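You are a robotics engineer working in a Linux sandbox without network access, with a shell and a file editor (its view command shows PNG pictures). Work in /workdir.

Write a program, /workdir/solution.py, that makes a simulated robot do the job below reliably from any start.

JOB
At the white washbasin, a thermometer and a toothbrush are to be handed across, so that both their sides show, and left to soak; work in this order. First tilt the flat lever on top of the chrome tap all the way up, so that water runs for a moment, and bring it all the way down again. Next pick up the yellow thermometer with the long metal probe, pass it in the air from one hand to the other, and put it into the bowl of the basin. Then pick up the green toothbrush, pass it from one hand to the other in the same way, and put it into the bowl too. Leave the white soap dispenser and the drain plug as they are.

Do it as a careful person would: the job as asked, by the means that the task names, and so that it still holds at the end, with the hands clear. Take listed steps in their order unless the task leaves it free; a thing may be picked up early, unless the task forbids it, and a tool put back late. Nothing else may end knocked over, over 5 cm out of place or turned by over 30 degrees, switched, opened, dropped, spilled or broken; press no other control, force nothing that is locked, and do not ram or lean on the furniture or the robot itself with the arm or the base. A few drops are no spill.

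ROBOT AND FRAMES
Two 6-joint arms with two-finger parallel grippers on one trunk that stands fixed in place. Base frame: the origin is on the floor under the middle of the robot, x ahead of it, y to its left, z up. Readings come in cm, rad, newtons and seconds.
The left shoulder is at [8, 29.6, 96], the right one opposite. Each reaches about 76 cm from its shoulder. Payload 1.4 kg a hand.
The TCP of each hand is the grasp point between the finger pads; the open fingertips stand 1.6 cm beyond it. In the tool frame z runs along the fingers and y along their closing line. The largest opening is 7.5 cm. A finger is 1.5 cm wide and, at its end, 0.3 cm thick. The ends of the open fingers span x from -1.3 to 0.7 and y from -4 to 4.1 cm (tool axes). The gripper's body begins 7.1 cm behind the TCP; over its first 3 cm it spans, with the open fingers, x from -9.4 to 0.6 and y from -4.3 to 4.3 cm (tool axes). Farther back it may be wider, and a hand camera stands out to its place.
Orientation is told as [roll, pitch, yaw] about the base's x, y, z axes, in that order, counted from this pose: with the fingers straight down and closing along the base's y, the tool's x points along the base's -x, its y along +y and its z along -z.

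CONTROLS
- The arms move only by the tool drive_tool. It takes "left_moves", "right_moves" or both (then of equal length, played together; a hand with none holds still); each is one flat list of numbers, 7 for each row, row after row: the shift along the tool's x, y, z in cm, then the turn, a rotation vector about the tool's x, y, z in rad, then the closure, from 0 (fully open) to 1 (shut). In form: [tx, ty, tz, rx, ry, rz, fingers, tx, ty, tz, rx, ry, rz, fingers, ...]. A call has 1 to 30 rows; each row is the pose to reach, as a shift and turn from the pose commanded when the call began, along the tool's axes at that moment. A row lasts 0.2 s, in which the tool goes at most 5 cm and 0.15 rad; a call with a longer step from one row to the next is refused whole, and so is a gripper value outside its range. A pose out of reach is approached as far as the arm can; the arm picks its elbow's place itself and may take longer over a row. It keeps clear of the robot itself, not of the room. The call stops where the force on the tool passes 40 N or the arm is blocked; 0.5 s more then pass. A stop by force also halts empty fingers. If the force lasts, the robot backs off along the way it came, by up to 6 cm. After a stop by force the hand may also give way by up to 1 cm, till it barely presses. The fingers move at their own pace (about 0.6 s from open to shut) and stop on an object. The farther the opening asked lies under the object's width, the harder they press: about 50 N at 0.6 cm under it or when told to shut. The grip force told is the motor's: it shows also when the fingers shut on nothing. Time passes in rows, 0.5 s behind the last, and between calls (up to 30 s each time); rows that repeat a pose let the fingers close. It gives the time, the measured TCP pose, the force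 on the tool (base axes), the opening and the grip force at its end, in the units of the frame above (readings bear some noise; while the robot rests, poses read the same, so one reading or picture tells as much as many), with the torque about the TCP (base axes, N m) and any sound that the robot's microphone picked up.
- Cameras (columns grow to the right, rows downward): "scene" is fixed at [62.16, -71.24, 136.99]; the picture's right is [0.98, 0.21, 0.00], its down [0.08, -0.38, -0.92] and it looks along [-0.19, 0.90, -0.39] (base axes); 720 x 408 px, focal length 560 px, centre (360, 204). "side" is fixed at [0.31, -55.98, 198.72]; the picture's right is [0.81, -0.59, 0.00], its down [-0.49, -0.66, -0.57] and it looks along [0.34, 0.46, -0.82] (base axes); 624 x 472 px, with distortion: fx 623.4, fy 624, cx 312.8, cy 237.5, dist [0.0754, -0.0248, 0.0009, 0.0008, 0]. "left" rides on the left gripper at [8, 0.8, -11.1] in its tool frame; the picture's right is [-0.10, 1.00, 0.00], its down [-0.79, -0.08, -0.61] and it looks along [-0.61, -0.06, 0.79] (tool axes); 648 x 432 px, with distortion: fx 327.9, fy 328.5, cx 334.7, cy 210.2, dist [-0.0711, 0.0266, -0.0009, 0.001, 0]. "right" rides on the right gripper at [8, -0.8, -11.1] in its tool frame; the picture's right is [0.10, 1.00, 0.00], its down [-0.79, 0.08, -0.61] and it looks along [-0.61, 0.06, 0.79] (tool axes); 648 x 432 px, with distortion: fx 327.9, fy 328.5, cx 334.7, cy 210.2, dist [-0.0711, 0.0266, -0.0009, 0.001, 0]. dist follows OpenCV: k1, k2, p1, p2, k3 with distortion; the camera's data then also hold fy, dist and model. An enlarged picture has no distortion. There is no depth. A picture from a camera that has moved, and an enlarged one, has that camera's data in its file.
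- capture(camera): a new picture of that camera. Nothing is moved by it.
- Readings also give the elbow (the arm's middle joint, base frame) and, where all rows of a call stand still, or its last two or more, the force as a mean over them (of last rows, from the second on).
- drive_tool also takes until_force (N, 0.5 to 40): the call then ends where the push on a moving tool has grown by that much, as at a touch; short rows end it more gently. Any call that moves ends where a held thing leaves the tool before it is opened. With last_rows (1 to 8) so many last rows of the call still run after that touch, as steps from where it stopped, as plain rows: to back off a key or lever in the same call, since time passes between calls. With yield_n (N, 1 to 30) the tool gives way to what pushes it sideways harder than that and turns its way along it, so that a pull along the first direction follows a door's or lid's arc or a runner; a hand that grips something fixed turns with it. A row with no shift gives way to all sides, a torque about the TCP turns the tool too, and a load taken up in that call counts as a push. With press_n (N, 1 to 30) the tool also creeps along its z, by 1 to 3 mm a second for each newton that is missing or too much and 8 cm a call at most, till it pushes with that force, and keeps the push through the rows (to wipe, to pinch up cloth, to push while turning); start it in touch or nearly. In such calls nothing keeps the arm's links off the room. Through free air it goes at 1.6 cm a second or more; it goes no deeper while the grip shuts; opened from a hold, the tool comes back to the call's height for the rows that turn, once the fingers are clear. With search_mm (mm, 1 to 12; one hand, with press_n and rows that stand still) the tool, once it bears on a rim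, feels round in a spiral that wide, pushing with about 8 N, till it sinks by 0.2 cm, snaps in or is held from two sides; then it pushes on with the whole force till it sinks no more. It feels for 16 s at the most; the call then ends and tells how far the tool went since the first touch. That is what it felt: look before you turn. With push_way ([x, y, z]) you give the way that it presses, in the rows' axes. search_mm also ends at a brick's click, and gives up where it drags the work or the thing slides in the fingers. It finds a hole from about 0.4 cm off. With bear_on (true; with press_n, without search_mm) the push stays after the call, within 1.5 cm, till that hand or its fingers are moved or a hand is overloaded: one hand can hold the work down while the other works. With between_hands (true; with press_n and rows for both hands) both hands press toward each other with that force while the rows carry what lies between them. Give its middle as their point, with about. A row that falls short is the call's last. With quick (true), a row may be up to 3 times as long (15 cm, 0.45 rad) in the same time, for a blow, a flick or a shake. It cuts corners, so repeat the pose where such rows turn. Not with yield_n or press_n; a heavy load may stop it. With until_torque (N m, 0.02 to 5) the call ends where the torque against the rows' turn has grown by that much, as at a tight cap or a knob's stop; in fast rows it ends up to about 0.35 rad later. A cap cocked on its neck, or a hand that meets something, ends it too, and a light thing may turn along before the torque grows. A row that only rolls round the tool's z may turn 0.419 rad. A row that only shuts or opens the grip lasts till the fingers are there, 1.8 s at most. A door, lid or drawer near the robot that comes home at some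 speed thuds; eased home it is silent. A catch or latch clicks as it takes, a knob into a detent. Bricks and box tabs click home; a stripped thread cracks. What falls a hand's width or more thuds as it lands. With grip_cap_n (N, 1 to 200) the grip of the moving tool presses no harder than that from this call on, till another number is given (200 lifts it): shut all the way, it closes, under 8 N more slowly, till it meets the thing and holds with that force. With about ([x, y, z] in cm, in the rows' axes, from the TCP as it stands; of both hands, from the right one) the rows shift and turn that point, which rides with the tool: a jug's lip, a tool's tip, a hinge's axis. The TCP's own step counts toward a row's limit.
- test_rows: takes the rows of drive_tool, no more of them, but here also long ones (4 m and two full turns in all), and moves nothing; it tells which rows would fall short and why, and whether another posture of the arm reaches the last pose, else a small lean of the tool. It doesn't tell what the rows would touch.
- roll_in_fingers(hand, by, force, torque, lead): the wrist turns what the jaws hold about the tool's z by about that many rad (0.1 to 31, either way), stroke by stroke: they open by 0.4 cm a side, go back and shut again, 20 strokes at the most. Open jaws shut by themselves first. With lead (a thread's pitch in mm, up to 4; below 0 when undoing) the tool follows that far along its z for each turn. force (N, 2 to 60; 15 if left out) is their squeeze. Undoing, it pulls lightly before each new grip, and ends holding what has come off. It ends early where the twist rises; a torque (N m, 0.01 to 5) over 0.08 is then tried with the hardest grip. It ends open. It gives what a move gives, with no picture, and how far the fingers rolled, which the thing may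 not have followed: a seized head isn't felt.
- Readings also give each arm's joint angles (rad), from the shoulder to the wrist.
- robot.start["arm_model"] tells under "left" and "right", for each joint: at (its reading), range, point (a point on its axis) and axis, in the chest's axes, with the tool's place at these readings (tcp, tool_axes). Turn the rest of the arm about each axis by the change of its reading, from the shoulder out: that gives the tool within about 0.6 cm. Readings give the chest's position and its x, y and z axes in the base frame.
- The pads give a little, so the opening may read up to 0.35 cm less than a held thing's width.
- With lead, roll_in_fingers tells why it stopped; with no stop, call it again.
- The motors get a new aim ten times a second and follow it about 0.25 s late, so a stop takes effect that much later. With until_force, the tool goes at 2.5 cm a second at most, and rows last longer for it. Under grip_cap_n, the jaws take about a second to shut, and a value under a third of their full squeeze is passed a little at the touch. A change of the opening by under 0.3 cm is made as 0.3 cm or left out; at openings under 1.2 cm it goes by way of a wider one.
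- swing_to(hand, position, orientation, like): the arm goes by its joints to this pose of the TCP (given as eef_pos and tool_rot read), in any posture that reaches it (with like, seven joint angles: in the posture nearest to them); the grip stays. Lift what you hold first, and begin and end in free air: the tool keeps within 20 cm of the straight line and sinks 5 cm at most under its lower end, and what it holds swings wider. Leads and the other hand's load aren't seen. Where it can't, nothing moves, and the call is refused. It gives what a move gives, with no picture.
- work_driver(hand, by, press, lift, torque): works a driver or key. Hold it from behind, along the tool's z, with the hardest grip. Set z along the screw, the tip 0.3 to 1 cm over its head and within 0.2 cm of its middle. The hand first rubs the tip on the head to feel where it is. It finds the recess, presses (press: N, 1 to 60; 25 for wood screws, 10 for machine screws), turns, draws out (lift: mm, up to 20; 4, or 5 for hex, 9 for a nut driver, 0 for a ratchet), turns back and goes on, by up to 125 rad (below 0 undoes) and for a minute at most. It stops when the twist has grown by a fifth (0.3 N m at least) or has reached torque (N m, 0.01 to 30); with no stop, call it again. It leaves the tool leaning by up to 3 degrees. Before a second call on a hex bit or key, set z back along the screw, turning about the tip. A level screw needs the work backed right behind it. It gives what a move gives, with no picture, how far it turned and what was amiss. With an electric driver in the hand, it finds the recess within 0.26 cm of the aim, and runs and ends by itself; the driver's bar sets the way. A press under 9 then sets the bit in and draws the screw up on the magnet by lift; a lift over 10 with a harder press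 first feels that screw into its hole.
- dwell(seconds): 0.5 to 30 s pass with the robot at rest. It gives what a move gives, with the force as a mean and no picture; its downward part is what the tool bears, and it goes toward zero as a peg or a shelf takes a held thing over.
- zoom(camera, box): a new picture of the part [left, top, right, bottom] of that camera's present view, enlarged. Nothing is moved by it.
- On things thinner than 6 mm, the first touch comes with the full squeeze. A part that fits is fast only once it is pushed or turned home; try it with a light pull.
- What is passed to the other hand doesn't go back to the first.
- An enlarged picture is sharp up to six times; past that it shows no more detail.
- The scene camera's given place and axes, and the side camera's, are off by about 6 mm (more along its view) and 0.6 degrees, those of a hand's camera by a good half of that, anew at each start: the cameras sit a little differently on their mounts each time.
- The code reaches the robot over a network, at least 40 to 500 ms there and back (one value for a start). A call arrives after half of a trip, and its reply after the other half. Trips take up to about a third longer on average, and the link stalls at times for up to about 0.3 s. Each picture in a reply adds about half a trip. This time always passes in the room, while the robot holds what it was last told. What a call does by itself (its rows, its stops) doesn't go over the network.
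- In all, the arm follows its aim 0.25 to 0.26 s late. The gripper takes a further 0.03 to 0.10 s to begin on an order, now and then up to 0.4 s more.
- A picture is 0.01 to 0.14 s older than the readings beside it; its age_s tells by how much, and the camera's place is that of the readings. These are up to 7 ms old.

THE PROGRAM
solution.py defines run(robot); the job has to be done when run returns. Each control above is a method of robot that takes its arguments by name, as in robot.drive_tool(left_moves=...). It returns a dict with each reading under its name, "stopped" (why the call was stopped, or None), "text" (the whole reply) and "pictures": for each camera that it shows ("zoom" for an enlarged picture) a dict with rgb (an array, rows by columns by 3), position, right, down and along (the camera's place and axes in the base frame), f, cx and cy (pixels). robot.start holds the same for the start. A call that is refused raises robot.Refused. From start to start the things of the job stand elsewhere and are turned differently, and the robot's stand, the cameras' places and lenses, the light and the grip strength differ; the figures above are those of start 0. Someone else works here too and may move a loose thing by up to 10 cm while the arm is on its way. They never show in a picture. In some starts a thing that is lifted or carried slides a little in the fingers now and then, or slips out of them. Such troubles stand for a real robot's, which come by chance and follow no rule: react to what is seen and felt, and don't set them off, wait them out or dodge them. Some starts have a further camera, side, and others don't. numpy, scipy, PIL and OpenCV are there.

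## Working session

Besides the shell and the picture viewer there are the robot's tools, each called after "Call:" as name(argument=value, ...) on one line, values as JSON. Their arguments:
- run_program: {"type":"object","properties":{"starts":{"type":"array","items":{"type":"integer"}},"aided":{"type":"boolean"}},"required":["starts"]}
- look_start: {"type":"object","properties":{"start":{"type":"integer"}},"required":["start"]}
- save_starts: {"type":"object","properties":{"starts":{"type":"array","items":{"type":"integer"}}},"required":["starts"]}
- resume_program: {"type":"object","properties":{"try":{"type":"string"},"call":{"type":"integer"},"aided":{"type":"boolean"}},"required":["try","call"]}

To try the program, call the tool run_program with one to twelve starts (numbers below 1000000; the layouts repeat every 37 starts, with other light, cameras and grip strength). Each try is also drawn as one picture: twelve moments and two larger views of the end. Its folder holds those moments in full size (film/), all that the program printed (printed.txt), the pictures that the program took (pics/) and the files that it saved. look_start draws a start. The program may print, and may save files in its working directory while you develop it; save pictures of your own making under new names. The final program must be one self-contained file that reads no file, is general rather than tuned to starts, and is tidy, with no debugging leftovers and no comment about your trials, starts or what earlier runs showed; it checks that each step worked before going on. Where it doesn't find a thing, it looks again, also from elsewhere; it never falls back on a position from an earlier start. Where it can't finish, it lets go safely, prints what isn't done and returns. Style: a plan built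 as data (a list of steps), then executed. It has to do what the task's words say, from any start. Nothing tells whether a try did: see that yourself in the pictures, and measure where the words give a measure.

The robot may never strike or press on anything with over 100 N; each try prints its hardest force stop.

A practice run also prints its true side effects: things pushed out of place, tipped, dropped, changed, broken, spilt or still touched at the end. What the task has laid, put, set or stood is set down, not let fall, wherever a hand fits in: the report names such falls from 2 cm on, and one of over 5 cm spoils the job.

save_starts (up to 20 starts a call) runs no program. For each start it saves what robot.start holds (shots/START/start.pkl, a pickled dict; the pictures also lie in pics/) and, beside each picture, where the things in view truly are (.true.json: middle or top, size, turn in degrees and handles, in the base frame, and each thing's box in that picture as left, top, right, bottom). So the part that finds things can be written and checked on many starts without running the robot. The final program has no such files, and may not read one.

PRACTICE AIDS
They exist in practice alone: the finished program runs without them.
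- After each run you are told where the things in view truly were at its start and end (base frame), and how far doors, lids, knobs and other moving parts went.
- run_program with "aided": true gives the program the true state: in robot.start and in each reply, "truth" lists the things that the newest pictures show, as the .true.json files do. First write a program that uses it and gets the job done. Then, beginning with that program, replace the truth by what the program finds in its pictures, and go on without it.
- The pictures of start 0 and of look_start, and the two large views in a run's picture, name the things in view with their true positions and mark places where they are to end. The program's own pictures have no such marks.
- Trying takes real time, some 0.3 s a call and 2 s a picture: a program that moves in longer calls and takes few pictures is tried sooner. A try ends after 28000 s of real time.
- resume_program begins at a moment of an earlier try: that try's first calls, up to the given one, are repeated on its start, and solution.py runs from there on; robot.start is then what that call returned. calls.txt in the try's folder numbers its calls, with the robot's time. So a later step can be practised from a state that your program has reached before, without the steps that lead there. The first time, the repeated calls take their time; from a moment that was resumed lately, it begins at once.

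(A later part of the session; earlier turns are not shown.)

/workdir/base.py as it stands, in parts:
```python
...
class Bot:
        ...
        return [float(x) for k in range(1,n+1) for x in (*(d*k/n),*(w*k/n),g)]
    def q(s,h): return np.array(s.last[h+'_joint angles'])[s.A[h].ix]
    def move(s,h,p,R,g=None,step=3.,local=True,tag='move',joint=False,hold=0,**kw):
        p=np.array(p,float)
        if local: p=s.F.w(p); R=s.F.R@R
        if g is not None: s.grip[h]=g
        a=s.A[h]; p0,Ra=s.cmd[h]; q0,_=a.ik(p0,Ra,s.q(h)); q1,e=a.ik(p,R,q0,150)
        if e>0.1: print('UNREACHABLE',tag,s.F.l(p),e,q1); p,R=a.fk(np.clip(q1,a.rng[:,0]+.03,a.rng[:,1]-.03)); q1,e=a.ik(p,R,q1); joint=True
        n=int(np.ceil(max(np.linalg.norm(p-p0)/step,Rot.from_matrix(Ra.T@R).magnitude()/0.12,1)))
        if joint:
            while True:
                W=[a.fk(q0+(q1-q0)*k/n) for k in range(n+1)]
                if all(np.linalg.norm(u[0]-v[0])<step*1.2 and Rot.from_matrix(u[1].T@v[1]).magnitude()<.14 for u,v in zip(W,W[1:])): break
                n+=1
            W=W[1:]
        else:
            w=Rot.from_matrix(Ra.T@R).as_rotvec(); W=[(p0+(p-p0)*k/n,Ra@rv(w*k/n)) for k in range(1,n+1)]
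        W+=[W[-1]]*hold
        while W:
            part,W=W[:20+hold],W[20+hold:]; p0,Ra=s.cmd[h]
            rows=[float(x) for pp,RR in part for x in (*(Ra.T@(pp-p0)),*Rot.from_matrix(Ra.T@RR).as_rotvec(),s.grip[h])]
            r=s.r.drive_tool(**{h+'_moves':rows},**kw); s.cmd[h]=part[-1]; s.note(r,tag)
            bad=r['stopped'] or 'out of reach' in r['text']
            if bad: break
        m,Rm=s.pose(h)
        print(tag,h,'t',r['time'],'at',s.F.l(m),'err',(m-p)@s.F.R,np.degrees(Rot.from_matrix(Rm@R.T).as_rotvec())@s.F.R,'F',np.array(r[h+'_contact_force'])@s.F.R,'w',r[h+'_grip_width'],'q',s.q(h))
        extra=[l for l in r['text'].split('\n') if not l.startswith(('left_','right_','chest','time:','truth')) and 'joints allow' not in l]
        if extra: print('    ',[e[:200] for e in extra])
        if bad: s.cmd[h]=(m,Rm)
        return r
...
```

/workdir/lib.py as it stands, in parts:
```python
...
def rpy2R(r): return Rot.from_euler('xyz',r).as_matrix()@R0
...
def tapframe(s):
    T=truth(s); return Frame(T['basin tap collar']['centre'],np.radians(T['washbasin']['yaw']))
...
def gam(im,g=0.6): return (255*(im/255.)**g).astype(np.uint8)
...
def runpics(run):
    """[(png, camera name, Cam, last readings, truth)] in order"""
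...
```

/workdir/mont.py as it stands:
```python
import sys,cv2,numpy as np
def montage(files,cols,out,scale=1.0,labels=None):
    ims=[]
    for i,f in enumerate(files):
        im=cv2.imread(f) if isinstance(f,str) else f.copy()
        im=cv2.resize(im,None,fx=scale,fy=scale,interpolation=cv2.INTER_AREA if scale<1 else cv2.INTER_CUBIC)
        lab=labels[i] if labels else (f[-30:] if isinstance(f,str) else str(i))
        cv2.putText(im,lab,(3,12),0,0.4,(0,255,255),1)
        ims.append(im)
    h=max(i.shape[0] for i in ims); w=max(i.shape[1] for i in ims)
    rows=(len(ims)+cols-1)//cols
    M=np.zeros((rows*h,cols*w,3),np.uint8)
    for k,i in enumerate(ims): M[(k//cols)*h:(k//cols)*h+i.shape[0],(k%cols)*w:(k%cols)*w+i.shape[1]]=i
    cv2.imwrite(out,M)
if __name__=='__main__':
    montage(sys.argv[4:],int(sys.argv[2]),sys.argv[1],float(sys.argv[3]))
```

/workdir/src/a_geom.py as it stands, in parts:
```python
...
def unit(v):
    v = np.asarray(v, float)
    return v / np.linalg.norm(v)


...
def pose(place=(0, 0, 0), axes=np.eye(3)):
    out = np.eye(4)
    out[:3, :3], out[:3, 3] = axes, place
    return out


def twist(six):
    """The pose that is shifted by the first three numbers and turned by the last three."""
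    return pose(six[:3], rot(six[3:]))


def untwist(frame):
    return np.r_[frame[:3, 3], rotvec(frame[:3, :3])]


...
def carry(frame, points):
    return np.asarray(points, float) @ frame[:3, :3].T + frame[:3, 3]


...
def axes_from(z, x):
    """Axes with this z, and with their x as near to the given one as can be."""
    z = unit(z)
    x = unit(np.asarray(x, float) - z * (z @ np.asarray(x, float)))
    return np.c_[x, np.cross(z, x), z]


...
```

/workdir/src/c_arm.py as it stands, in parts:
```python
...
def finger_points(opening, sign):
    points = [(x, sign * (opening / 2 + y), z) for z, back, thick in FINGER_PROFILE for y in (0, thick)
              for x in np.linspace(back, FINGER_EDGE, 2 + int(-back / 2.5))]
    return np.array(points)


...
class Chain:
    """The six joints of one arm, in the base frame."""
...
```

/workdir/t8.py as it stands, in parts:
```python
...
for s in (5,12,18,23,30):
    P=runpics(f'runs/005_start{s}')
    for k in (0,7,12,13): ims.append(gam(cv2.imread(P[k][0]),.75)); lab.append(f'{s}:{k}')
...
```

View /workdir/v/a.png

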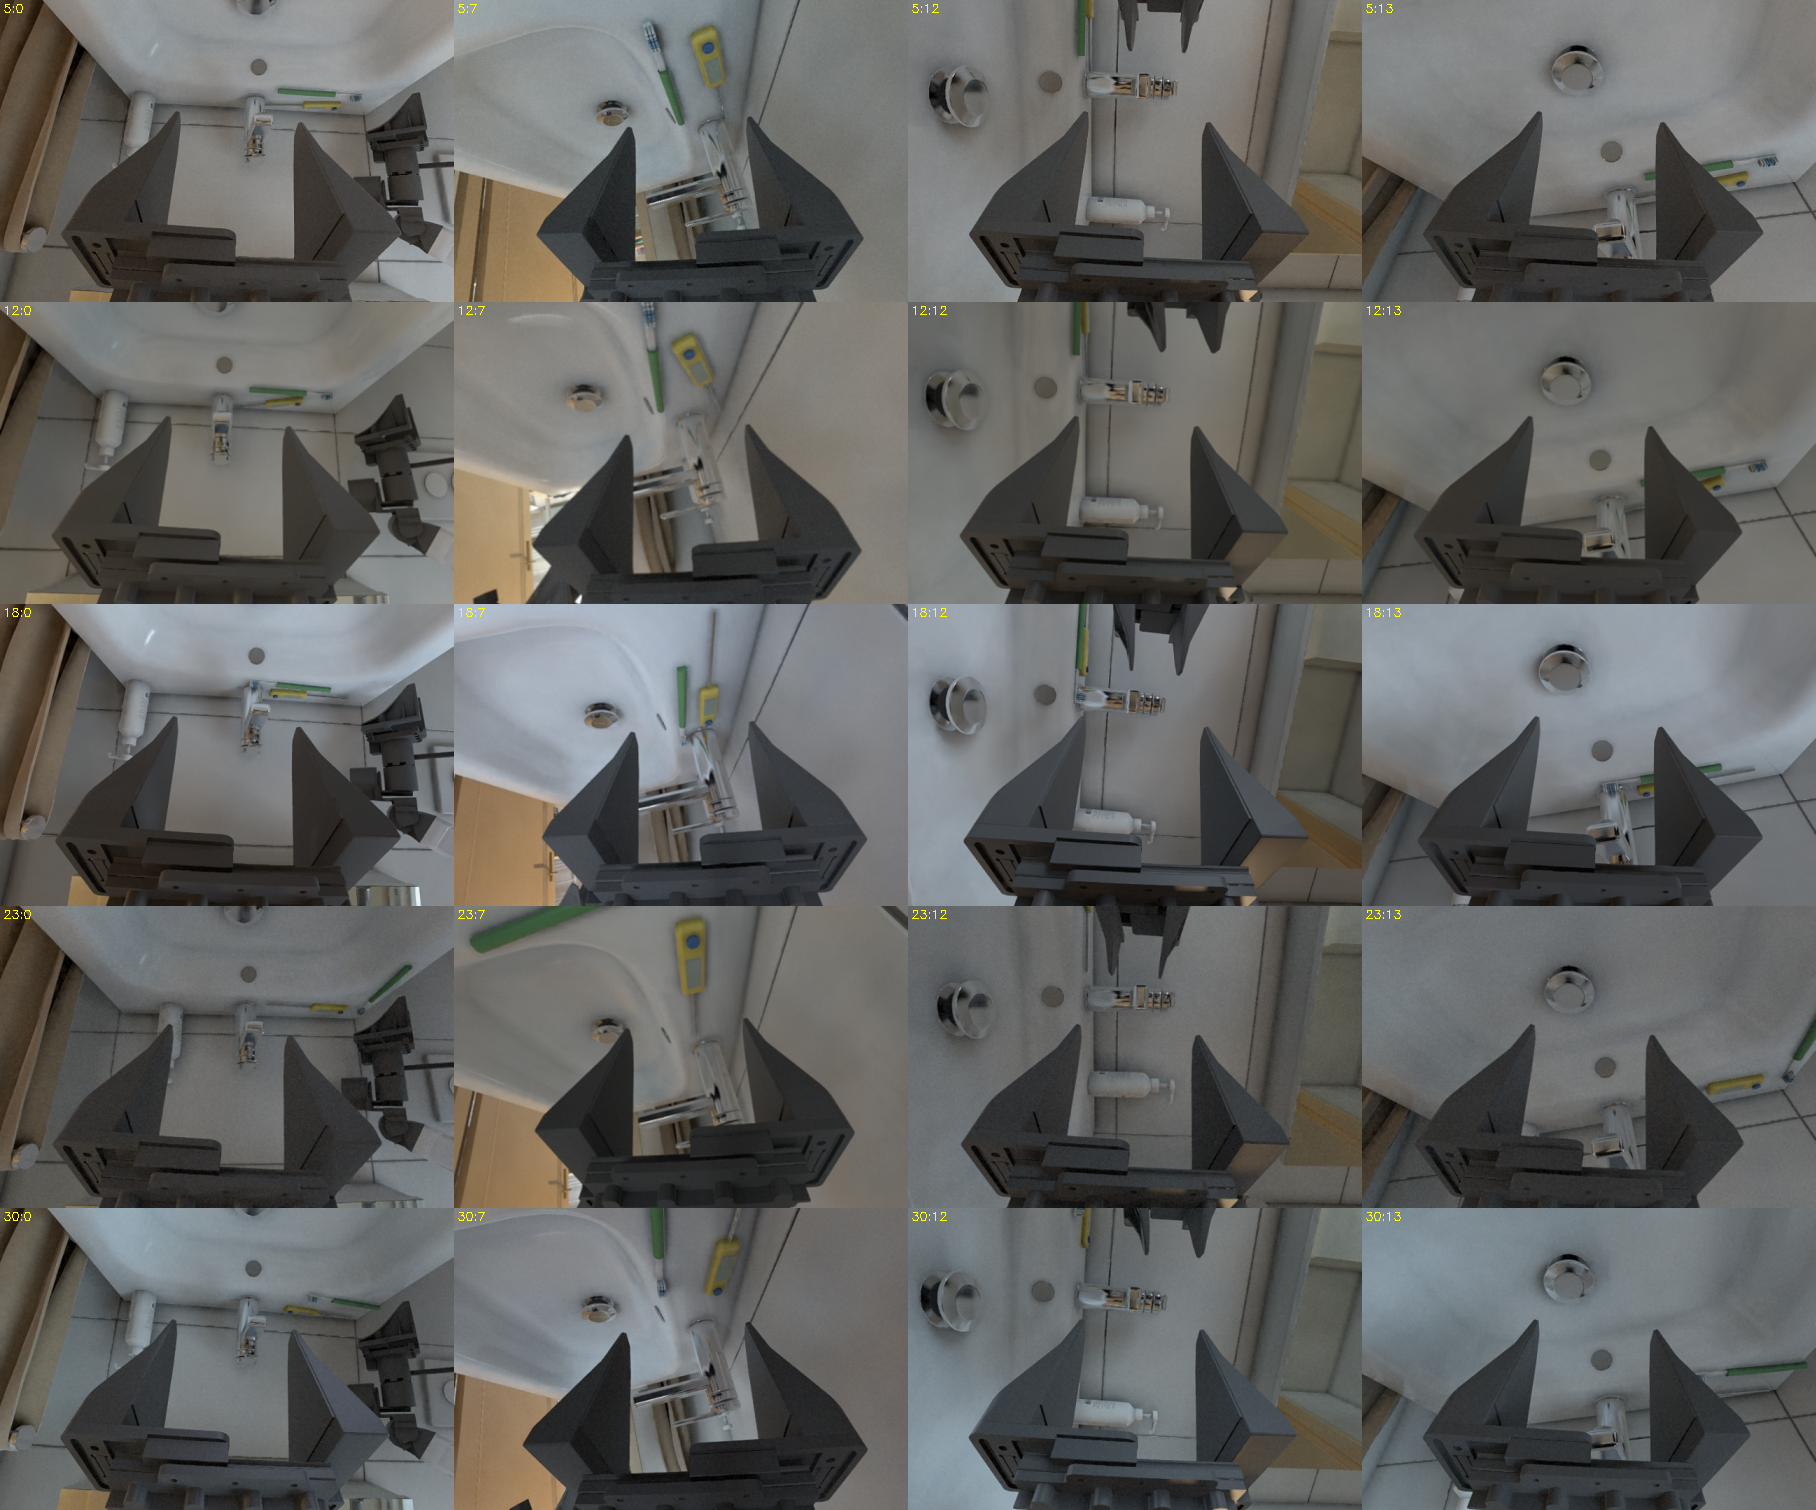

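```bash
cd /workdir && cat > src/d_view.py <<'E'


# ---------------------------------------------------------------- pictures

class View:
    """A hand camera's picture without its distortion. Its `camera` is the pose that points are given against."""

    def __init__(self, picture):
        self.focal = np.array([picture["f"], picture.get("fy", picture["f"])])
        self.centre = np.array([picture["cx"], picture["cy"]])
        matrix = np.r_[np.c_[np.diag(self.focal), self.centre], [Z]]
        self.rgb = cv2.undistort(np.ascontiguousarray(picture["rgb"], np.uint8), matrix, np.array(picture.get("dist", np.zeros(5))))
        self.light = np.log(self.rgb.mean(2, dtype=np.float32) + 8)
        self.camera = pose(picture["position"], axes_from(picture["along"], picture["right"]))
        self.hidden = np.zeros(self.light.shape, bool)

    def pixels(self, points, camera=None):
        local = carry(inv(self.camera if camera is None else camera), points)
        return self.centre + self.focal * local[..., :2] / np.maximum(local[..., 2:], 0.5)

    def rays(self, pixels):
        """Unit vectors in the camera's own axes."""
        flat = (np.asarray(pixels, float) - self.centre) / self.focal
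        rays = np.concatenate([flat, np.ones_like(flat[..., :1])], -1)
        return rays / np.linalg.norm(rays, axis=-1, keepdims=True)

    def on_level(self, pixels, height):
        rays = self.rays(pixels) @ self.camera[:3, :3].T
        return self.camera[:3, 3] + rays * (height - self.camera[2, 3]) / np.minimum(rays[..., 2:], -0.02)

    def shows(self, pixels, border=3):
        size = np.array(self.light.shape[::-1])
        inside = ((pixels >= border) & (pixels < size - border)).all(-1)
        return inside & (sample(self.hidden, pixels, 0) == 0)

    def hide_hulls(self, hulls, camera, margin):
        mask = np.zeros(self.light.shape, np.uint8)
        for points in hulls:
            cv2.fillConvexPoly(mask, cv2.convexHull(np.clip(self.pixels(points, camera), -4000, 4000).round().astype(np.int32)), 1)
        self.hidden |= cv2.dilate(mask, cv2.getStructuringElement(cv2.MORPH_ELLIPSE, (2 * margin + 1,) * 2)) > 0


def sample(image, pixels, order=1):
    pixels = np.asarray(pixels, float)
    return ndimage.map_coordinates(image, [pixels[..., 1], pixels[..., 0]], order=order, mode="nearest")


def blur(image, sigma):
    return cv2.GaussianBlur(image, (0, 0), sigma)


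def dark_lines(view):
    """Thin, straight, dark lines on a plain ground: (both end pixels, the number of pixels on it) for each."""
    smooth = blur(view.light, 1.6)
    xx, yy, xy = (cv2.Sobel(smooth, cv2.CV_32F, *order) / 4 for order in ((2, 0), (0, 2), (1, 1)))
    curve = (xx + yy) / 2 + np.hypot((xx - yy) / 2, xy)
    rows, columns = np.nonzero((curve > 0.008) & ~view.hidden)
    points = np.c_[columns, rows].astype(float)
    angle = np.arctan2(2 * xy[rows, columns], (xx - yy)[rows, columns]) / 2
    normals = np.c_[np.cos(angle), np.sin(angle)]
    before, middle, after = (sample(curve, points + k * normals) for k in (-1, 0, 1))
    sides = np.array([sample(smooth, points + k * normals) for k in (-6, 6)])
    depth = sides.min(0) - smooth[rows, columns]
    keep = (middle >= before) & (middle > after) & (depth > 0.05) & (np.ptp(sides, axis=0) < np.maximum(0.12, depth))
    points += normals * ((before - after) / (2 * (before - 2 * middle + after) - 1e-9))[:, None]
    points, normals, lines = points[keep], normals[keep], []

    def members(point, normal, width):
        return (np.abs((points - point) @ normal) < width) & (np.abs(normals @ normal) > 0.96)

    while len(points) > 30 and len(lines) < 14:
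        seeds = np.arange(len(points))[::1 + len(points) // 150]
        seed = max(seeds, key=lambda i: members(points[i], normals[i], 2.0).sum())
        on = members(points[seed], normals[seed], 2.0)
        if on.sum() < 20:
            break
        for width in (3.0, 2.0, 1.5, 1.2):
            *way, x, y = cv2.fitLine(points[on].astype(np.float32), cv2.DIST_HUBER, 0, 0.01, 0.01).ravel()
            on = members([x, y], np.array([-way[1], way[0]]), width) | (np.arange(len(points)) == seed)
        ends = [x, y] + np.outer(np.percentile((points[on] - [x, y]) @ way, [4, 96]), way)
        if on.sum() >= 25:
            lines.append((ends, on.sum()))
        points, normals = points[~on], normals[~on]
    return lines


def spots(view):
    """Patches that stand out, all round, from a plain and pale ground: (pixels of the outline, how mottled) for each."""
    smooth = blur(view.light, 1.2)
    slope = np.hypot(cv2.Sobel(smooth, cv2.CV_32F, 1, 0), cv2.Sobel(smooth, cv2.CV_32F, 0, 1)) / 8
    found = []
    for level in (0.016, 0.028):
        edges = cv2.morphologyEx((slope > level).astype(np.uint8), cv2.MORPH_CLOSE, np.ones((5, 5), np.uint8))
        for outline in cv2.findContours(edges, cv2.RETR_LIST, cv2.CHAIN_APPROX_NONE)[0]:
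            hull = cv2.convexHull(outline)
            if cv2.contourArea(outline, True) > 0 or not 60 < cv2.contourArea(hull) < 40000:
                continue
            if view.shows(outline[:, 0].astype(float)).all():
                moments = cv2.moments(hull)
                middle = np.array([moments["m10"], moments["m01"]]) / moments["m00"]
                spread = np.array([[moments["mu20"], moments["mu11"]], [moments["mu11"], moments["mu02"]]]) / moments["m00"]
                found.append((middle, 2 * np.sqrt(np.linalg.eigvalsh(spread)) - 2.0))
    return found


def fingertips(view, expected, inner):
    """The pixels of both fingertips, sought near where they are expected; None unless both stand clear."""
    smooth, tips = blur(view.light, 0.8), []
    for tip, within in zip(expected, inner):
        left, top = np.round(tip).astype(int) - 26
        patch = smooth[max(top, 0):top + 70, max(left, 0):left + 53]
        if patch.shape != (70, 53):
            return None
        dark, pale = np.median(sample(smooth, within)), np.median(patch[:8])
        labels = ndimage.label(patch < np.log((np.exp(dark) + np.exp(pale)) / 2))[0]
        rows, columns = np.nonzero(labels == np.bincount(labels[-1], minlength=2)[1:].argmax() + 1)
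        if pale - dark < 0.35 or len(rows) < 100 or rows.min() < 4:
            return None
        apex = rows < rows.min() + 4
        if np.ptp(columns[apex]) > 14 or (rows < rows.min() + 20).sum() > 400:
            return None
        tips.append([left + columns[apex].mean(), top + rows.min()])
    return np.array(tips)
E
cat > dev.py <<'E'
import glob,pickle,os,json,time
import numpy as np
np.set_printoptions(precision=2,suppress=True,linewidth=200)
for _f in sorted(glob.glob('/workdir/src/[a-y]_*.py')): exec(compile(open(_f).read(),_f,'exec'))
import lib
from lib import gam
from mont import montage
def picdict(png):
    p=json.load(open(png[:-4]+'.json')); p['rgb']=cv2.imread(png)[:,:,::-1].copy(); return p
def toolpose(r,h): return pose(r[h+'_eef_pos'],lib.rpy2R(r[h+'_tool_rot']))
def truebasin(s):
    F=lib.tapframe(s); return pose(F.o,F.R)
def show(view,g=.75): return gam(view.rgb[:,:,::-1].copy(),g)
def poly(im,P,col=(0,255,0),closed=False): cv2.polylines(im,[np.round(np.clip(P,-4000,4000)*8).astype(np.int32)],closed,col,1,cv2.LINE_AA,3)
def dot(im,p,col=(0,0,255),r=2): cv2.circle(im,tuple(int(x) for x in np.round(np.clip(p,-4000,4000)*8)),int(r*8),col,1,cv2.LINE_AA,3)
E
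cat > t9.py <<'E'
from dev import *
import sys
ims=[];lab=[]
for s in map(int,sys.argv[1].split(',')):
    P=lib.runpics(f'runs/005_start{s}')
    for k in map(int,sys.argv[2].split(',')):
        png,h,_,r,tr=P[k]; v=View(picdict(png)); T=toolpose(r,h); mount=inv(T)@v.camera; w=r[h+'_grip_width']
        t0=time.time()
        ex=v.pixels([[.65,sg*(w/2+.15),1.6] for sg in(-1,1)],mount); inner=[v.pixels([[0.3,sg*(w/2+.3),z] for z in(-1.5,-2,-2.5)],mount) for sg in(-1,1)]
        tips=fingertips(v,ex,inner)
        v.hide_hulls([finger_points(w,1),finger_points(w,-1),np.array([[x,y,z] for x in(-9.4,.65) for y in(-4.5,4.5) for z in(-6,-9)])],mount,6)
        L=dark_lines(v); S=spots(v); dt=time.time()-t0
        im=show(v); im[v.hidden]=im[v.hidden]*0.7+np.array([60,0,0])
        for e,n in L: poly(im,e); cv2.putText(im,str(n),tuple(e.mean(0).astype(int).tolist()),0,.4,(0,0,255))
        for m,ax in S: dot(im,m,(0,255,255),max(1,ax[1]))
        if tips is not None:
            for t in tips: dot(im,t)
        print(s,k,h,round(dt,2),None if tips is None else (tips-ex).ravel())
        ims.append(im); lab.append(f'{s}:{k}')
montage(ims,3,'v/a.png',0.9,lab)
E
python3 t9.py 1,12,23 0,3,8,12
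```

```text
1 0 right 0.1 [-6.69  9.62 -3.93  9.85]
1 3 right 0.07 [-4.71  5.9  -3.67  6.77]
1 8 left 0.06 None
1 12 right 0.06 None
12 0 right 0.08 [-7.5   4.03 -7.68  5.19]
12 3 right 0.07 [-10.29   4.22   4.26 -13.01]
12 8 left 0.07 [-0.28 15.39  0.87 15.58]
12 12 right 0.07 [-8.5   1.31 -8.41  0.77]
23 0 right 0.09 None
23 3 right 0.07 [ -5.78 -15.33  -8.8    2.32]
23 8 left 0.04 [-2.76  3.35 -3.3   2.76]
23 12 right 0.08 [-4.88  8.63 -4.93  9.36]
```

View /workdir/v/a.png

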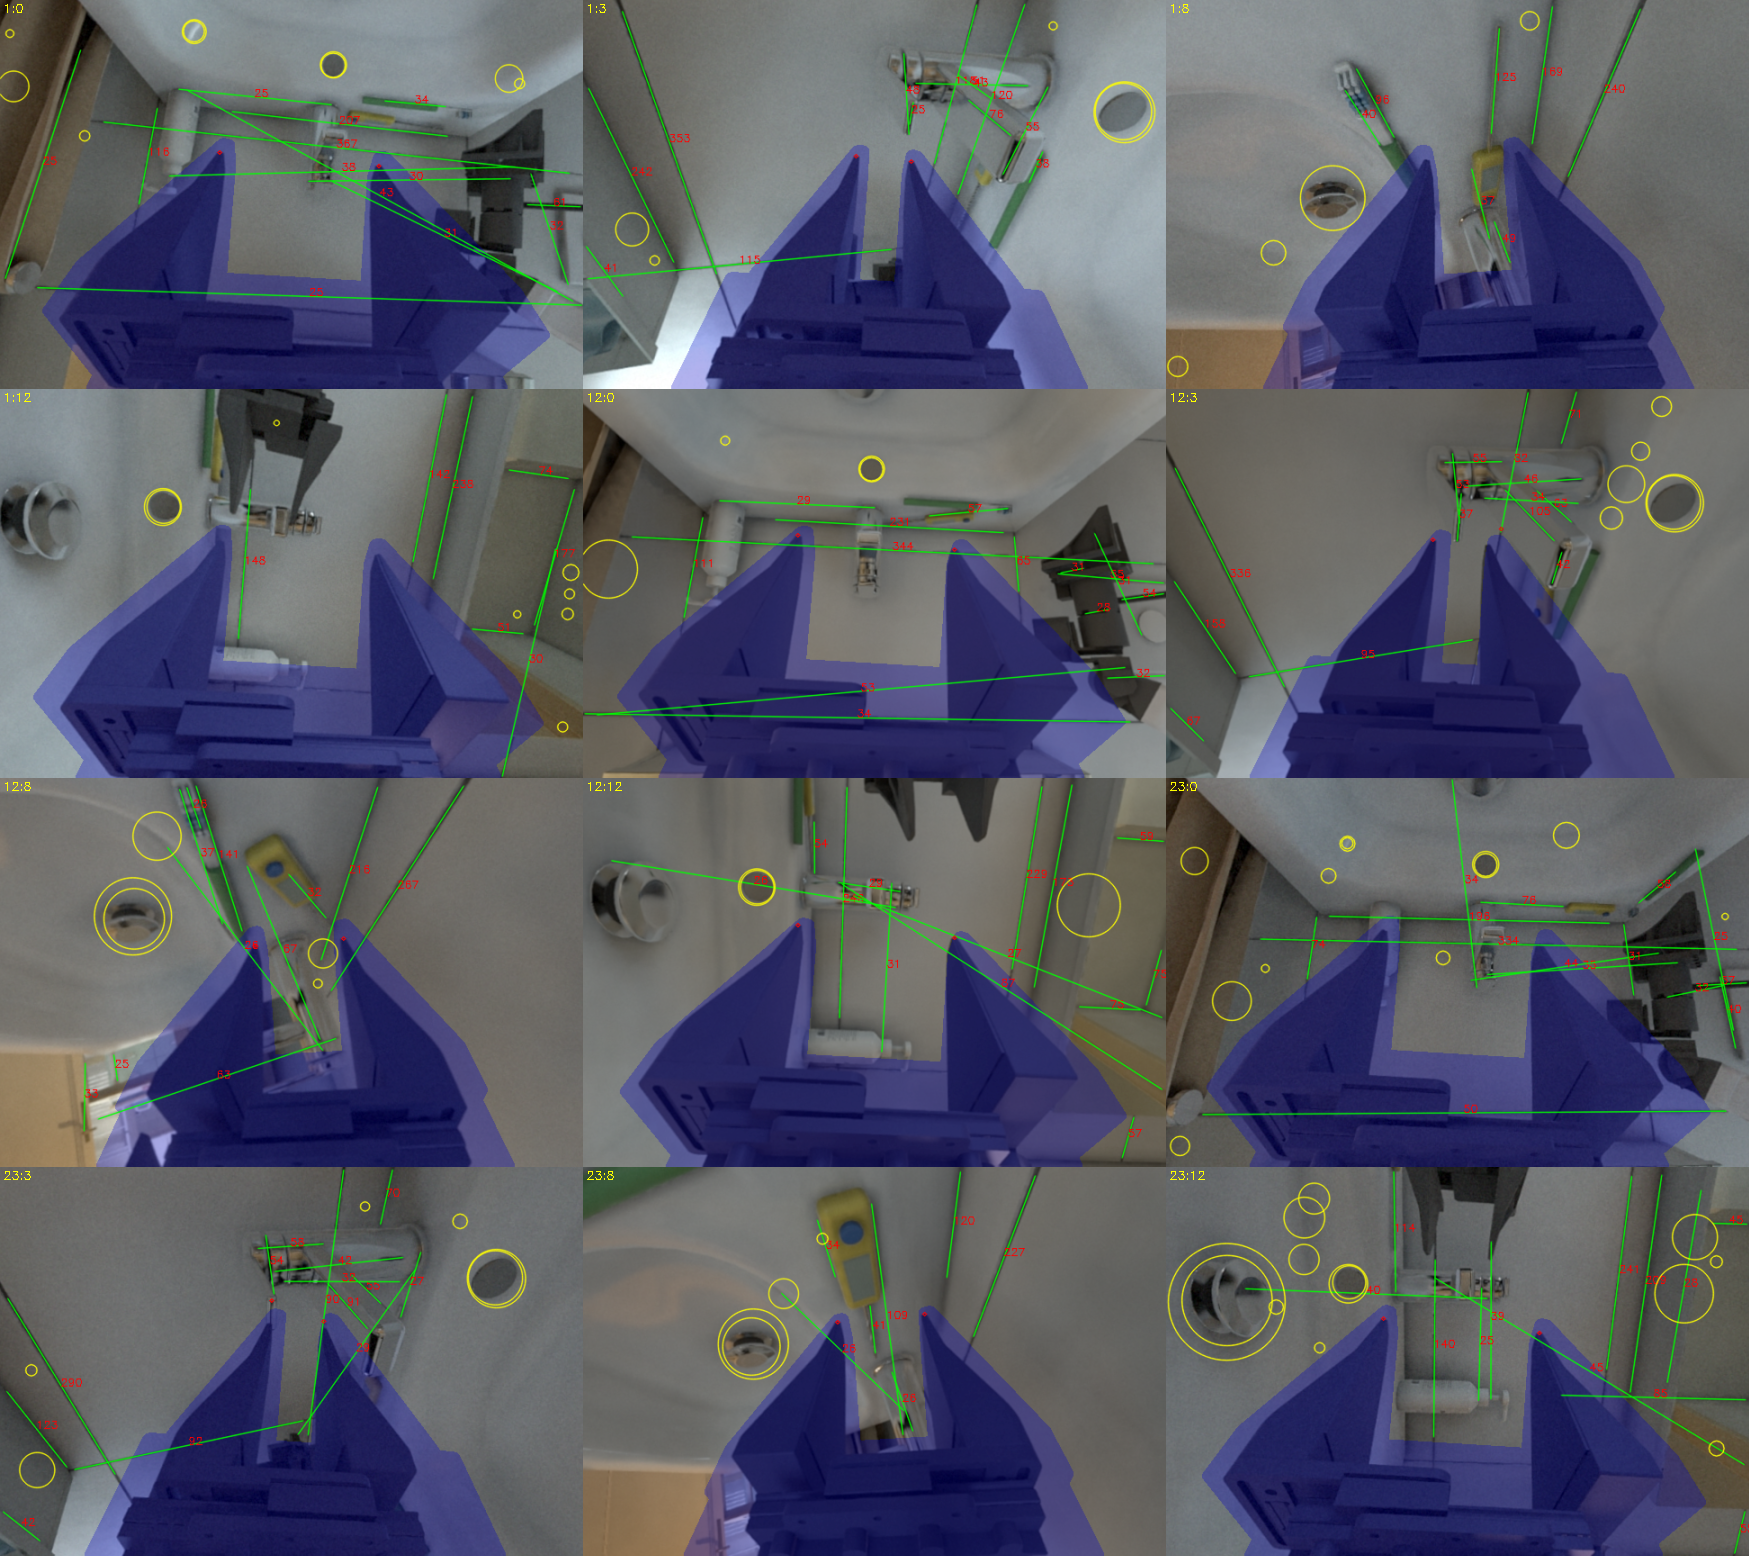

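```bash
cd /workdir && cat runs/005_start1/pics/003_right.json; python3 - <<'E'
import pickle
L=pickle.load(open('/workdir/runs/005_start1/log.pkl','rb'))
for e in L[:6]:
    if e[1].get('pictures'): print(e[0],{k:v for k,v in list(e[1]['pictures'].items())[-1:]})
E
cat > src/e_locate.py <<'E'


# ---------------------------------------------------------------- a camera's pose from the basin's landmarks

class Spot:
    """A round landmark of a known radius."""

    def __init__(self, place, radius, sureness, normal, slack):
        self.place, self.radius, self.sureness, self.normal, self.slack = np.array(place), radius, sureness, normal, slack

    def candidates(self, view, camera, features):
        """Those features that may be this landmark, each with how much it speaks for itself."""
        local = carry(inv(camera), self.place)
        size = view.focal[0] * self.radius * np.linalg.norm(local) ** 0.5 / max(local[2], 1) ** 1.5
        facing = abs(unit(camera[:3, 3] - self.place) @ self.normal)
        fits = [(middle, 7 - 0.5 * (np.log(half[1] / size) / self.slack) ** 2 - 0.5 * ((half[0] / half[1] - facing) / 0.25) ** 2)
                for middle, half in features["spots"]]
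        return [(middle, merit) for middle, merit in fits if merit > 2 and local[2] > 5]

    def miss(self, view, camera, middle):
        return view.pixels(self.place, camera) - middle

    def blur(self, view, camera, middle):
        return np.full(2, np.hypot(0.7, view.focal[0] * self.sureness / np.linalg.norm(self.place - camera[:3, 3])))


class Seam:
    """A straight dark line on the wall."""

    def __init__(self, start, end, sureness):
        self.ends, self.sureness = np.array([start, end], float), sureness

    def candidates(self, view, camera, features):
        points = np.linspace(*self.ends, 150)
        pixels = view.pixels(points, camera)
        shown = view.shows(pixels) & (carry(inv(camera), points)[:, 2] > 3)
        length = np.linalg.norm(np.diff(pixels, axis=0), axis=1)[shown[1:] & shown[:-1]].sum()
        return [(ends, 5 + min(count, length + 30) / 50) for ends, count in features["lines"]
                if length > 10 and count > 0.2 * length and count > 0.25 * np.linalg.norm(ends[1] - ends[0])]

    def miss(self, view, camera, ends):
        return view.focal[0] * view.rays(ends) @ unit(np.cross(*carry(inv(camera), self.ends)))

    def blur(self, view, camera, ends):
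        way = unit(self.ends[1] - self.ends[0])
        distance = np.linalg.norm(np.cross(self.ends[0] - camera[:3, 3], way))
        slant = np.linalg.norm(np.cross(view.rays(ends) @ camera[:3, :3].T, way), axis=1)
        return np.hypot(0.7, view.focal[0] * self.sureness * slant / distance)


LANDMARKS = [
    Spot(OVERFLOW, OVERFLOW_RADIUS, 0.08, OVERFLOW_NORMAL, 0.15),
    Seam([WALL, -70, JOINT_HEIGHT], [WALL, 45, JOINT_HEIGHT], 0.06),
    Spot(PLUG - 0.5 * Z, PLUG_RADIUS, 0.35, Z, 0.18),
    Seam([WALL, JOINT_RIGHT, DECK], [WALL, JOINT_RIGHT, 122], 0.06),
    Seam([WALL, JOINT_LEFT, DECK], [WALL, JOINT_LEFT, 122], 0.06),
    Seam([WALL, -29, DECK], [WALL, 29, DECK], 0.3),
    Seam([WALL, -70, JOINT_HEIGHT + 30], [WALL, 45, JOINT_HEIGHT + 30], 0.3),
]


def slopes(function, count, step=1e-4):
    """A function's value at zero and its derivatives there."""
    value = function(np.zeros(count))
    return value, np.transpose([(function(step * e) - value) / step for e in np.eye(count)])


def match_landmarks(view, guess, spread):
    """The likeliest pairing of landmarks and features, given a guess of the camera's pose and its covariance.

    Gives the camera's twist from the guess, that twist's covariance and the pairs.
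    """
    features = {"spots": spots(view), "lines": dark_lines(view)}
    stiffness = np.linalg.inv(spread)

    def misses(six, pairs):
        camera = guess @ twist(six)
        return np.concatenate([mark.miss(view, camera, seen) / noise for mark, seen, noise in pairs])

    def settle(six, pairs):
        for _ in range(4):
            miss, slope = slopes(lambda d: misses(six + d, pairs), 6)
            information = stiffness + slope.T @ slope
            step = np.linalg.solve(information, slope.T @ miss + stiffness @ six)
            six = six - step
            if step @ information @ step < 1:
                break
        return six, np.linalg.inv(information), np.sum(misses(six, pairs) ** 2) + six @ stiffness @ six

    beam = [(0.0, 0.0, np.zeros(6), spread, [])]
    for mark in LANDMARKS:
        for _, merit, six, covariance, pairs in list(beam):
            camera = guess @ twist(six)
            nudged = [guess @ twist(six + 1e-4 * e) for e in np.eye(6)]
            for seen, own in mark.candidates(view, camera, features):
                miss, noise = mark.miss(view, camera, seen), mark.blur(view, camera, seen)
                if np.abs(miss).max() > 220 or any(seen is other for _, other, _ in pairs):
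                    continue
                slope = np.transpose([mark.miss(view, near, seen) - miss for near in nudged]) / 1e-4
                scatter = slope @ covariance @ slope.T + np.diag(noise ** 2)
                if miss @ np.linalg.solve(scatter, miss) < 16:
                    more = pairs + [(mark, seen, noise)]
                    new, new_covariance, cost = settle(six, more)
                    gained = merit + own + 4 - 0.5 * np.log(np.linalg.det(scatter))
                    beam.append((gained - cost / 2, gained, new, new_covariance, more))
        beam = sorted(beam, key=lambda entry: -entry[0])[:5]
    return beam[0][2:]
E
cat > t10.py <<'E'
from dev import *
import sys
def prep(png,h,r):
    v=View(picdict(png)); T=toolpose(r,h); mount=inv(T)@v.camera; w=r[h+'_grip_width']
    ex=v.pixels([[.65,sg*(w/2+.15),1.6] for sg in(-1,1)],mount); inner=[v.pixels([[0.3,sg*(w/2+.3),z] for z in(-1.5,-2,-2.5)],mount) for sg in(-1,1)]
    tips=fingertips(v,ex,inner)
    v.hide_hulls([finger_points(w,1),finger_points(w,-1),np.array([[x,y,z] for x in(-9.4,.65) for y in(-4.5,4.5) for z in(-7,-9)])],mount,6)
    return v,T,mount,(None if tips is None else (tips-ex))
def overlay(v,cam,pairs):
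    im=show(v)
    for m in LANDMARKS:
        if isinstance(m,Spot): dot(im,v.pixels(m.place,cam),(0,255,0),3)
        else:
            P=np.linspace(*m.ends,60); ok=carry(inv(cam),P)[:,2]>3
            if ok.sum()>1: poly(im,v.pixels(P[ok],cam))
    for m,seen,_ in pairs:
        for p in np.reshape(seen,(-1,2)): dot(im,p,(0,0,255),4)
    poly(im,v.pixels([[-8.3,-1.25,101],[-8.3,1.25,101],[0,1.25,101.5],[0,-1.25,101.5]],cam),(255,0,0),True)
    return im
if __name__=='__main__':
  out=[]
  for s in (1,5,12,18,23,30):
    P=lib.runpics(f'runs/005_start{s}'); B=truebasin(s); ims=[]
    for k in range(len(P)):
        png,h,_,r,tr=P[k]; v,T,mount,tips=prep(png,h,r); t0=time.time()
        guess=inv(B)@v.camera
        _,J=slopes(lambda d:untwist(inv(mount)@twist(d)@mount),6)
        S=J@np.diag(np.array([1,1,1,.06,.06,.06])**2)@J.T
        six,C,pairs=match_landmarks(v,guess,S); cam=guess@twist(six)
        e=untwist(mount@twist(six)@inv(mount)); Ji=np.linalg.inv(J); sd=np.sqrt(np.diag(Ji@C@Ji.T)); f=np.r_[1,1,1,[57.3]*3]
        print(s,k,h[0],''.join(str(LANDMARKS.index(m)) for m,_,_ in pairs).ljust(7),e*f,sd*f,round(time.time()-t0,1),None if tips is None else tips.ravel().round(1))
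        ims.append(overlay(v,cam,pairs)); out.append(dict(s=s,k=k,h=h,T=inv(B)@T,mount=mount,guess=guess,six=six,pairs=[(LANDMARKS.index(m),se,n) for m,se,n in pairs],focal=v.focal,centre=v.centre,q=np.array(r[h+'_joint angles'])[Chain.USED],tips=tips,w=r[h+'_grip_width'],png=png))
    montage(ims,4,f'v/fit{s}.png',.7)
  pickle.dump(out,open('fits.pkl','wb'))
E
python3 t10.py | head -48
```

```text
{"position": [37.18, -34.03, 110.09], "right": [-0.7493, 0.6601, -0.0535], "down": [0.1125, 0.2065, 0.9719], "along": [0.6526, 0.7223, -0.229], "f": 327.9, "cx": 334.7, "cy": 210.2, "fy": 328.5, "dist": [-0.0711, 0.0266, -0.0009, 0.001, 0], "model": "radial", "age_s": 0.027}start {'side': {'position': array([ 41.47, -47.84, 170.34]), 'right': array([ 0.9985, -0.0542,  0.    ]), 'down': array([-0.0433, -0.7973, -0.602 ]), 'along': array([ 0.0326,  0.6012, -0.7985]), 'f': 623.4, 'cx': 312.8, 'cy': 237.5, 'fy': 624.0, 'dist': array([ 0.0754, -0.0248,  0.0009,  0.0008,  0.    ]), 'model': 'radial', 'age_s': 0.063}}
cap {'right': {'position': array([ 37.18, -34.03, 110.09]), 'right': array([-0.7493,  0.6601, -0.0535]), 'down': array([0.1125, 0.2065, 0.9719]), 'along': array([ 0.6526,  0.7223, -0.229 ]), 'f': 327.9, 'cx': 334.7, 'cy': 210.2, 'fy': 328.5, 'dist': array([-0.0711,  0.0266, -0.0009,  0.001 ,  0.    ]), 'model': 'radial', 'age_s': 0.027}}
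cap {'right': {'position': array([ 35.21, -18.21, 110.59]), 'right': array([-0.759 ,  0.6488, -0.0547]), 'down': array([0.1527, 0.2591, 0.9537]), 'along': array([ 0.6329,  0.7156, -0.2957]), 'f': 327.9, 'cx': 334.7, 'cy': 210.2, 'fy': 328.5, 'dist': array([-0.0711,  0.0266, -0.0009,  0.001 ,  0.    ]), 'model': 'radial', 'age_s': 0.022}}
1 0 r 0135    [-1.16 -0.29  0.03  0.53 -1.67 -1.96] [0.5  0.57 0.67 0.74 0.94 0.42] 0.2 [-6.7  9.6 -3.9  9.9]
1 1 r 0135    [-0.95 -0.33 -0.44 -0.66 -1.79 -1.76] [0.52 0.27 0.68 0.47 1.21 0.26] 0.2 None
1 2 r 01456   [-0.99 -1.14 -1.22  2.55 -0.21 -1.52] [0.18 0.25 0.18 0.39 0.4  0.29] 0.2 [-4.5  5.4 -2.4  5.6]
1 3 r 01456   [-0.8  -1.01 -1.34  2.71  0.12 -1.33] [0.15 0.22 0.16 0.41 0.36 0.33] 0.2 [-4.7  5.9 -3.7  6.8]
1 4 r 1456    [ 1.7  -2.45  2.25 -3.76  1.41 -1.72] [0.82 0.47 0.26 1.1  1.04 0.51] 0.2 [-4.   5.  -3.   5.9]
1 5 r 13456   [-1.9   1.49 -1.65  3.07 -6.42 -5.46] [0.23 0.42 0.23 0.4  0.45 0.3 ] 0.2 [-8.4 -4.5 -9.3 -2.7]
1 6 l 145     [ 0.98  0.13  0.45 -0.84  6.54  0.64] [0.77 0.45 0.67 0.94 1.6  1.63] 0.1 [0.8 9.  7.4 9.6]
1 7 l 135     [ 0.89 -0.55  0.43 -3.38 11.16 -0.74] [0.93 0.42 0.81 0.57 0.84 0.51] 0.1 None
1 8 l 125     [ 0.45 -0.45  1.29 -0.33  4.37  2.14] [0.63 0.55 0.54 1.84 1.85 1.88] 0.1 None
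1 9 l 125     [ 0.61 -0.31  1.4  -0.64  3.8   2.52] [0.56 0.54 0.47 1.62 2.27 2.01] 0.1 None
1 10 l 125     [0.6  0.11 1.34 0.27 6.1  0.08] [0.53 0.6  0.48 1.49 1.21 2.16] 0.1 [ 3.   9.2 25.4 -7.1]
1 11 l 36      [-0.99  1.2  -0.44 -6.68 -1.68 -1.66] [0.83 0.82 0.94 0.69 1.01 0.83] 0.1 None
1 12 r 136     [ 1.05  0.39 -0.79 -1.87  2.83 -3.44] [0.86 0.63 0.48 0.78 0.88 0.54] 0.2 None
1 13 r 0124    [-0.75 -0.3   0.11 -0.81 -2.64 -2.38] [0.27 0.24 0.64 0.56 1.01 0.48] 0.1 [-5.8 11.2 -3.6 11.4]
1 14 r 25      [ 0.14  0.15 -0.66 -4.64 -3.08 -0.04] [0.67 0.57 0.86 1.64 2.17 2.91] 0.1 [-3.7 10.8 -2.3 11. ]
5 0 r 0145    [-0.91 -1.06  0.43 -0.3   1.63  0.73] [0.47 0.36 0.77 0.55 0.9  0.34] 0.2 None
5 1 r 0135    [-0.59 -1.51  0.   -0.24  1.61  0.22] [0.47 0.3  0.62 0.53 1.05 0.3 ] 0.2 [  5.1 -18.6   7.3   2.6]
5 2 r 01456   [-0.4   0.26  0.14 -0.53  0.23  1.39] [0.16 0.39 0.18 0.78 0.36 0.26] 0.2 None
5 3 r 01456   [-0.12  0.28  0.01 -0.58  0.35  1.66] [0.15 0.22 0.16 0.45 0.38 0.37] 0.2 [  3.7   0.5  10.8 -17.7]
5 4 r 01456   [-0.12  0.23 -0.08 -0.74  0.58  1.53] [0.17 0.23 0.15 0.46 0.39 0.37] 0.2 [3.9 1.4 5.6 1.1]
5 5 r 013456  [-0.42 -0.58  0.85 -0.19  0.8   0.68] [0.2  0.2  0.2  0.25 0.43 0.15] 0.2 None
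5 6 l 1245    [ 1.02 -0.36 -0.31 -0.09 -1.9   2.81] [0.32 0.42 0.66 0.59 1.07 1.15] 0.1 [-0.4  7.   1.5  6.4]
5 7 l 135     [-0.09  0.15 -0.1   1.07 -0.8   2.42] [0.94 0.4  0.83 0.74 1.01 0.57] 0.1 [ 0.1  8.9 22.4 -6.4]
5 8 l 125     [-0.15  0.03 -0.01  2.1  -0.95  1.9 ] [0.63 0.53 0.6  1.82 2.04 1.93] 0.1 None
5 9 l 125     [-0.05  0.18 -0.03  1.63 -0.37  1.66] [0.57 0.53 0.52 1.65 2.42 2.  ] 0.1 [ 0.8  9.8  1.8 10.3]
5 10 l 125     [-0.1  -0.05 -0.05  2.06 -0.47  1.6 ] [0.51 0.64 0.48 1.49 1.18 2.07] 0.1 [-0.8  8.9  0.6  9.1]
5 11 l 3       [-0.59 -0.05 -0.92 -1.85 -9.58  1.59] [0.97 1.   0.97 2.54 1.21 2.34] 0.1 [-2.7  7.  -2.2  5.2]
5 12 r 012     [-0.73  0.75  2.08  2.07 -2.94  2.68] [0.49 0.66 0.42 1.02 1.28 0.5 ] 0.2 [ 5.7 -0.8 10.6 -0.7]
5 13 r 124     [-0.88  1.56  1.31  7.81 -0.31 -1.13] [0.43 0.54 0.74 1.03 1.54 0.64] 0.1 [ 3.1 -1.8  8.6 -1.5]
5 14 r 12      [-1.02 -0.09 -0.18  2.44 -0.53  0.24] [0.57 0.52 0.83 1.71 1.42 3.05] 0.1 [ 1.5 -0.9  6.5 -0.8]
12 0 r 01345   [-0.52 -0.9  -0.14 -2.35  1.52 -0.68] [0.44 0.3  0.34 0.32 0.75 0.19] 0.2 [-7.5  4.  -7.7  5.2]
12 1 r 01345   [-0.1  -1.1  -0.63 -2.34  2.08 -1.23] [0.54 0.27 0.36 0.34 1.1  0.2 ] 0.2 None
12 2 r 01456   [ 0.06  0.81 -0.12 -1.58 -0.55 -0.1 ] [0.16 0.34 0.19 0.66 0.36 0.24] 0.2 None
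12 3 r 01456   [ 0.28  0.87 -0.31 -1.6  -0.27 -0.02] [0.14 0.22 0.17 0.42 0.36 0.28] 0.2 [-10.3   4.2   4.3 -13. ]
12 4 r 01456   [ 0.33  0.93 -0.4  -1.63 -0.17  0.14] [0.17 0.23 0.15 0.45 0.39 0.37] 0.2 [-10.3   4.4 -10.2   5.3]
12 5 r 013456  [-0.01 -0.01  0.37 -2.18  0.66 -0.45] [0.23 0.19 0.21 0.25 0.5  0.15] 0.2 None
12 6 l 145     [ 0.34 -0.34 -0.19 -5.23 -3.79 -4.98] [0.66 0.51 0.66 0.58 1.35 1.51] 0.1 [-1.9 15.8  0.2 15.3]
12 7 l 125     [-0.34  0.27 -0.28 -2.61 -4.93 -5.4 ] [0.63 0.7  0.56 1.66 1.89 1.85] 0.2 [-0.6 16.1  0.5 16.8]
12 8 l 125     [-0.44  0.13 -0.41 -1.79 -4.51 -6.04] [0.61 0.58 0.52 1.52 1.56 1.68] 0.1 [-0.3 15.4  0.9 15.6]
12 9 l 125     [-0.59  0.19 -0.34 -2.1  -4.37 -6.44] [0.54 0.57 0.45 1.49 1.9  1.74] 0.2 [  2.   20.6  25.  -10. ]
12 10 l 125     [-0.88 -0.3  -0.13 -1.52 -4.24 -3.97] [0.51 0.63 0.51 1.44 1.02 2.03] 0.1 None
12 11 l         [ 0.  0. -0.  0.  0.  0.] [1.   1.   1.   3.44 3.44 3.44] 0.1 None
12 12 r 1356    [ 0.6   0.31 -0.71 -0.47  1.25  0.77] [0.83 0.69 0.46 0.89 0.87 0.54] 0.2 [-8.5  1.3 -8.4  0.8]
12 13 r 024     [ 0.07 -0.81 -0.04 -1.99 -0.02 -1.3 ] [0.54 0.44 0.69 1.7  1.46 0.68] 0.1 [-7.4  2.3 -7.   1.4]
12 14 r 1       [ 0.02 -0.02  0.08  0.39  0.62  0.  ] [0.99 1.   0.88 2.1  1.44 3.32] 0.1 [-10.7   1.8  -9.6   1.8]
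18 0 r 01345   [-1.06 -0.83 -0.06 -1.21 -1.32  0.31] [0.47 0.31 0.39 0.35 0.82 0.18] 0.2 [0.8 4.6 4.3 3.9]
18 1 r 0156    [-0.89  0.82 -0.31  1.   -0.82  1.96] [0.61 0.47 0.72 0.98 1.34 0.59] 0.2 [1.4 2.9 4.5 4.9]
18 2 r 01456   [-1.   -0.43 -0.9   1.62 -1.35  0.5 ] [0.17 0.41 0.19 0.79 0.37 0.28] 0.2 [-1.5 -2.4  3.3 -2.6]Exception ignored on flushing sys.stdout:
BrokenPipeError: [Errno 32] Broken pipe
```

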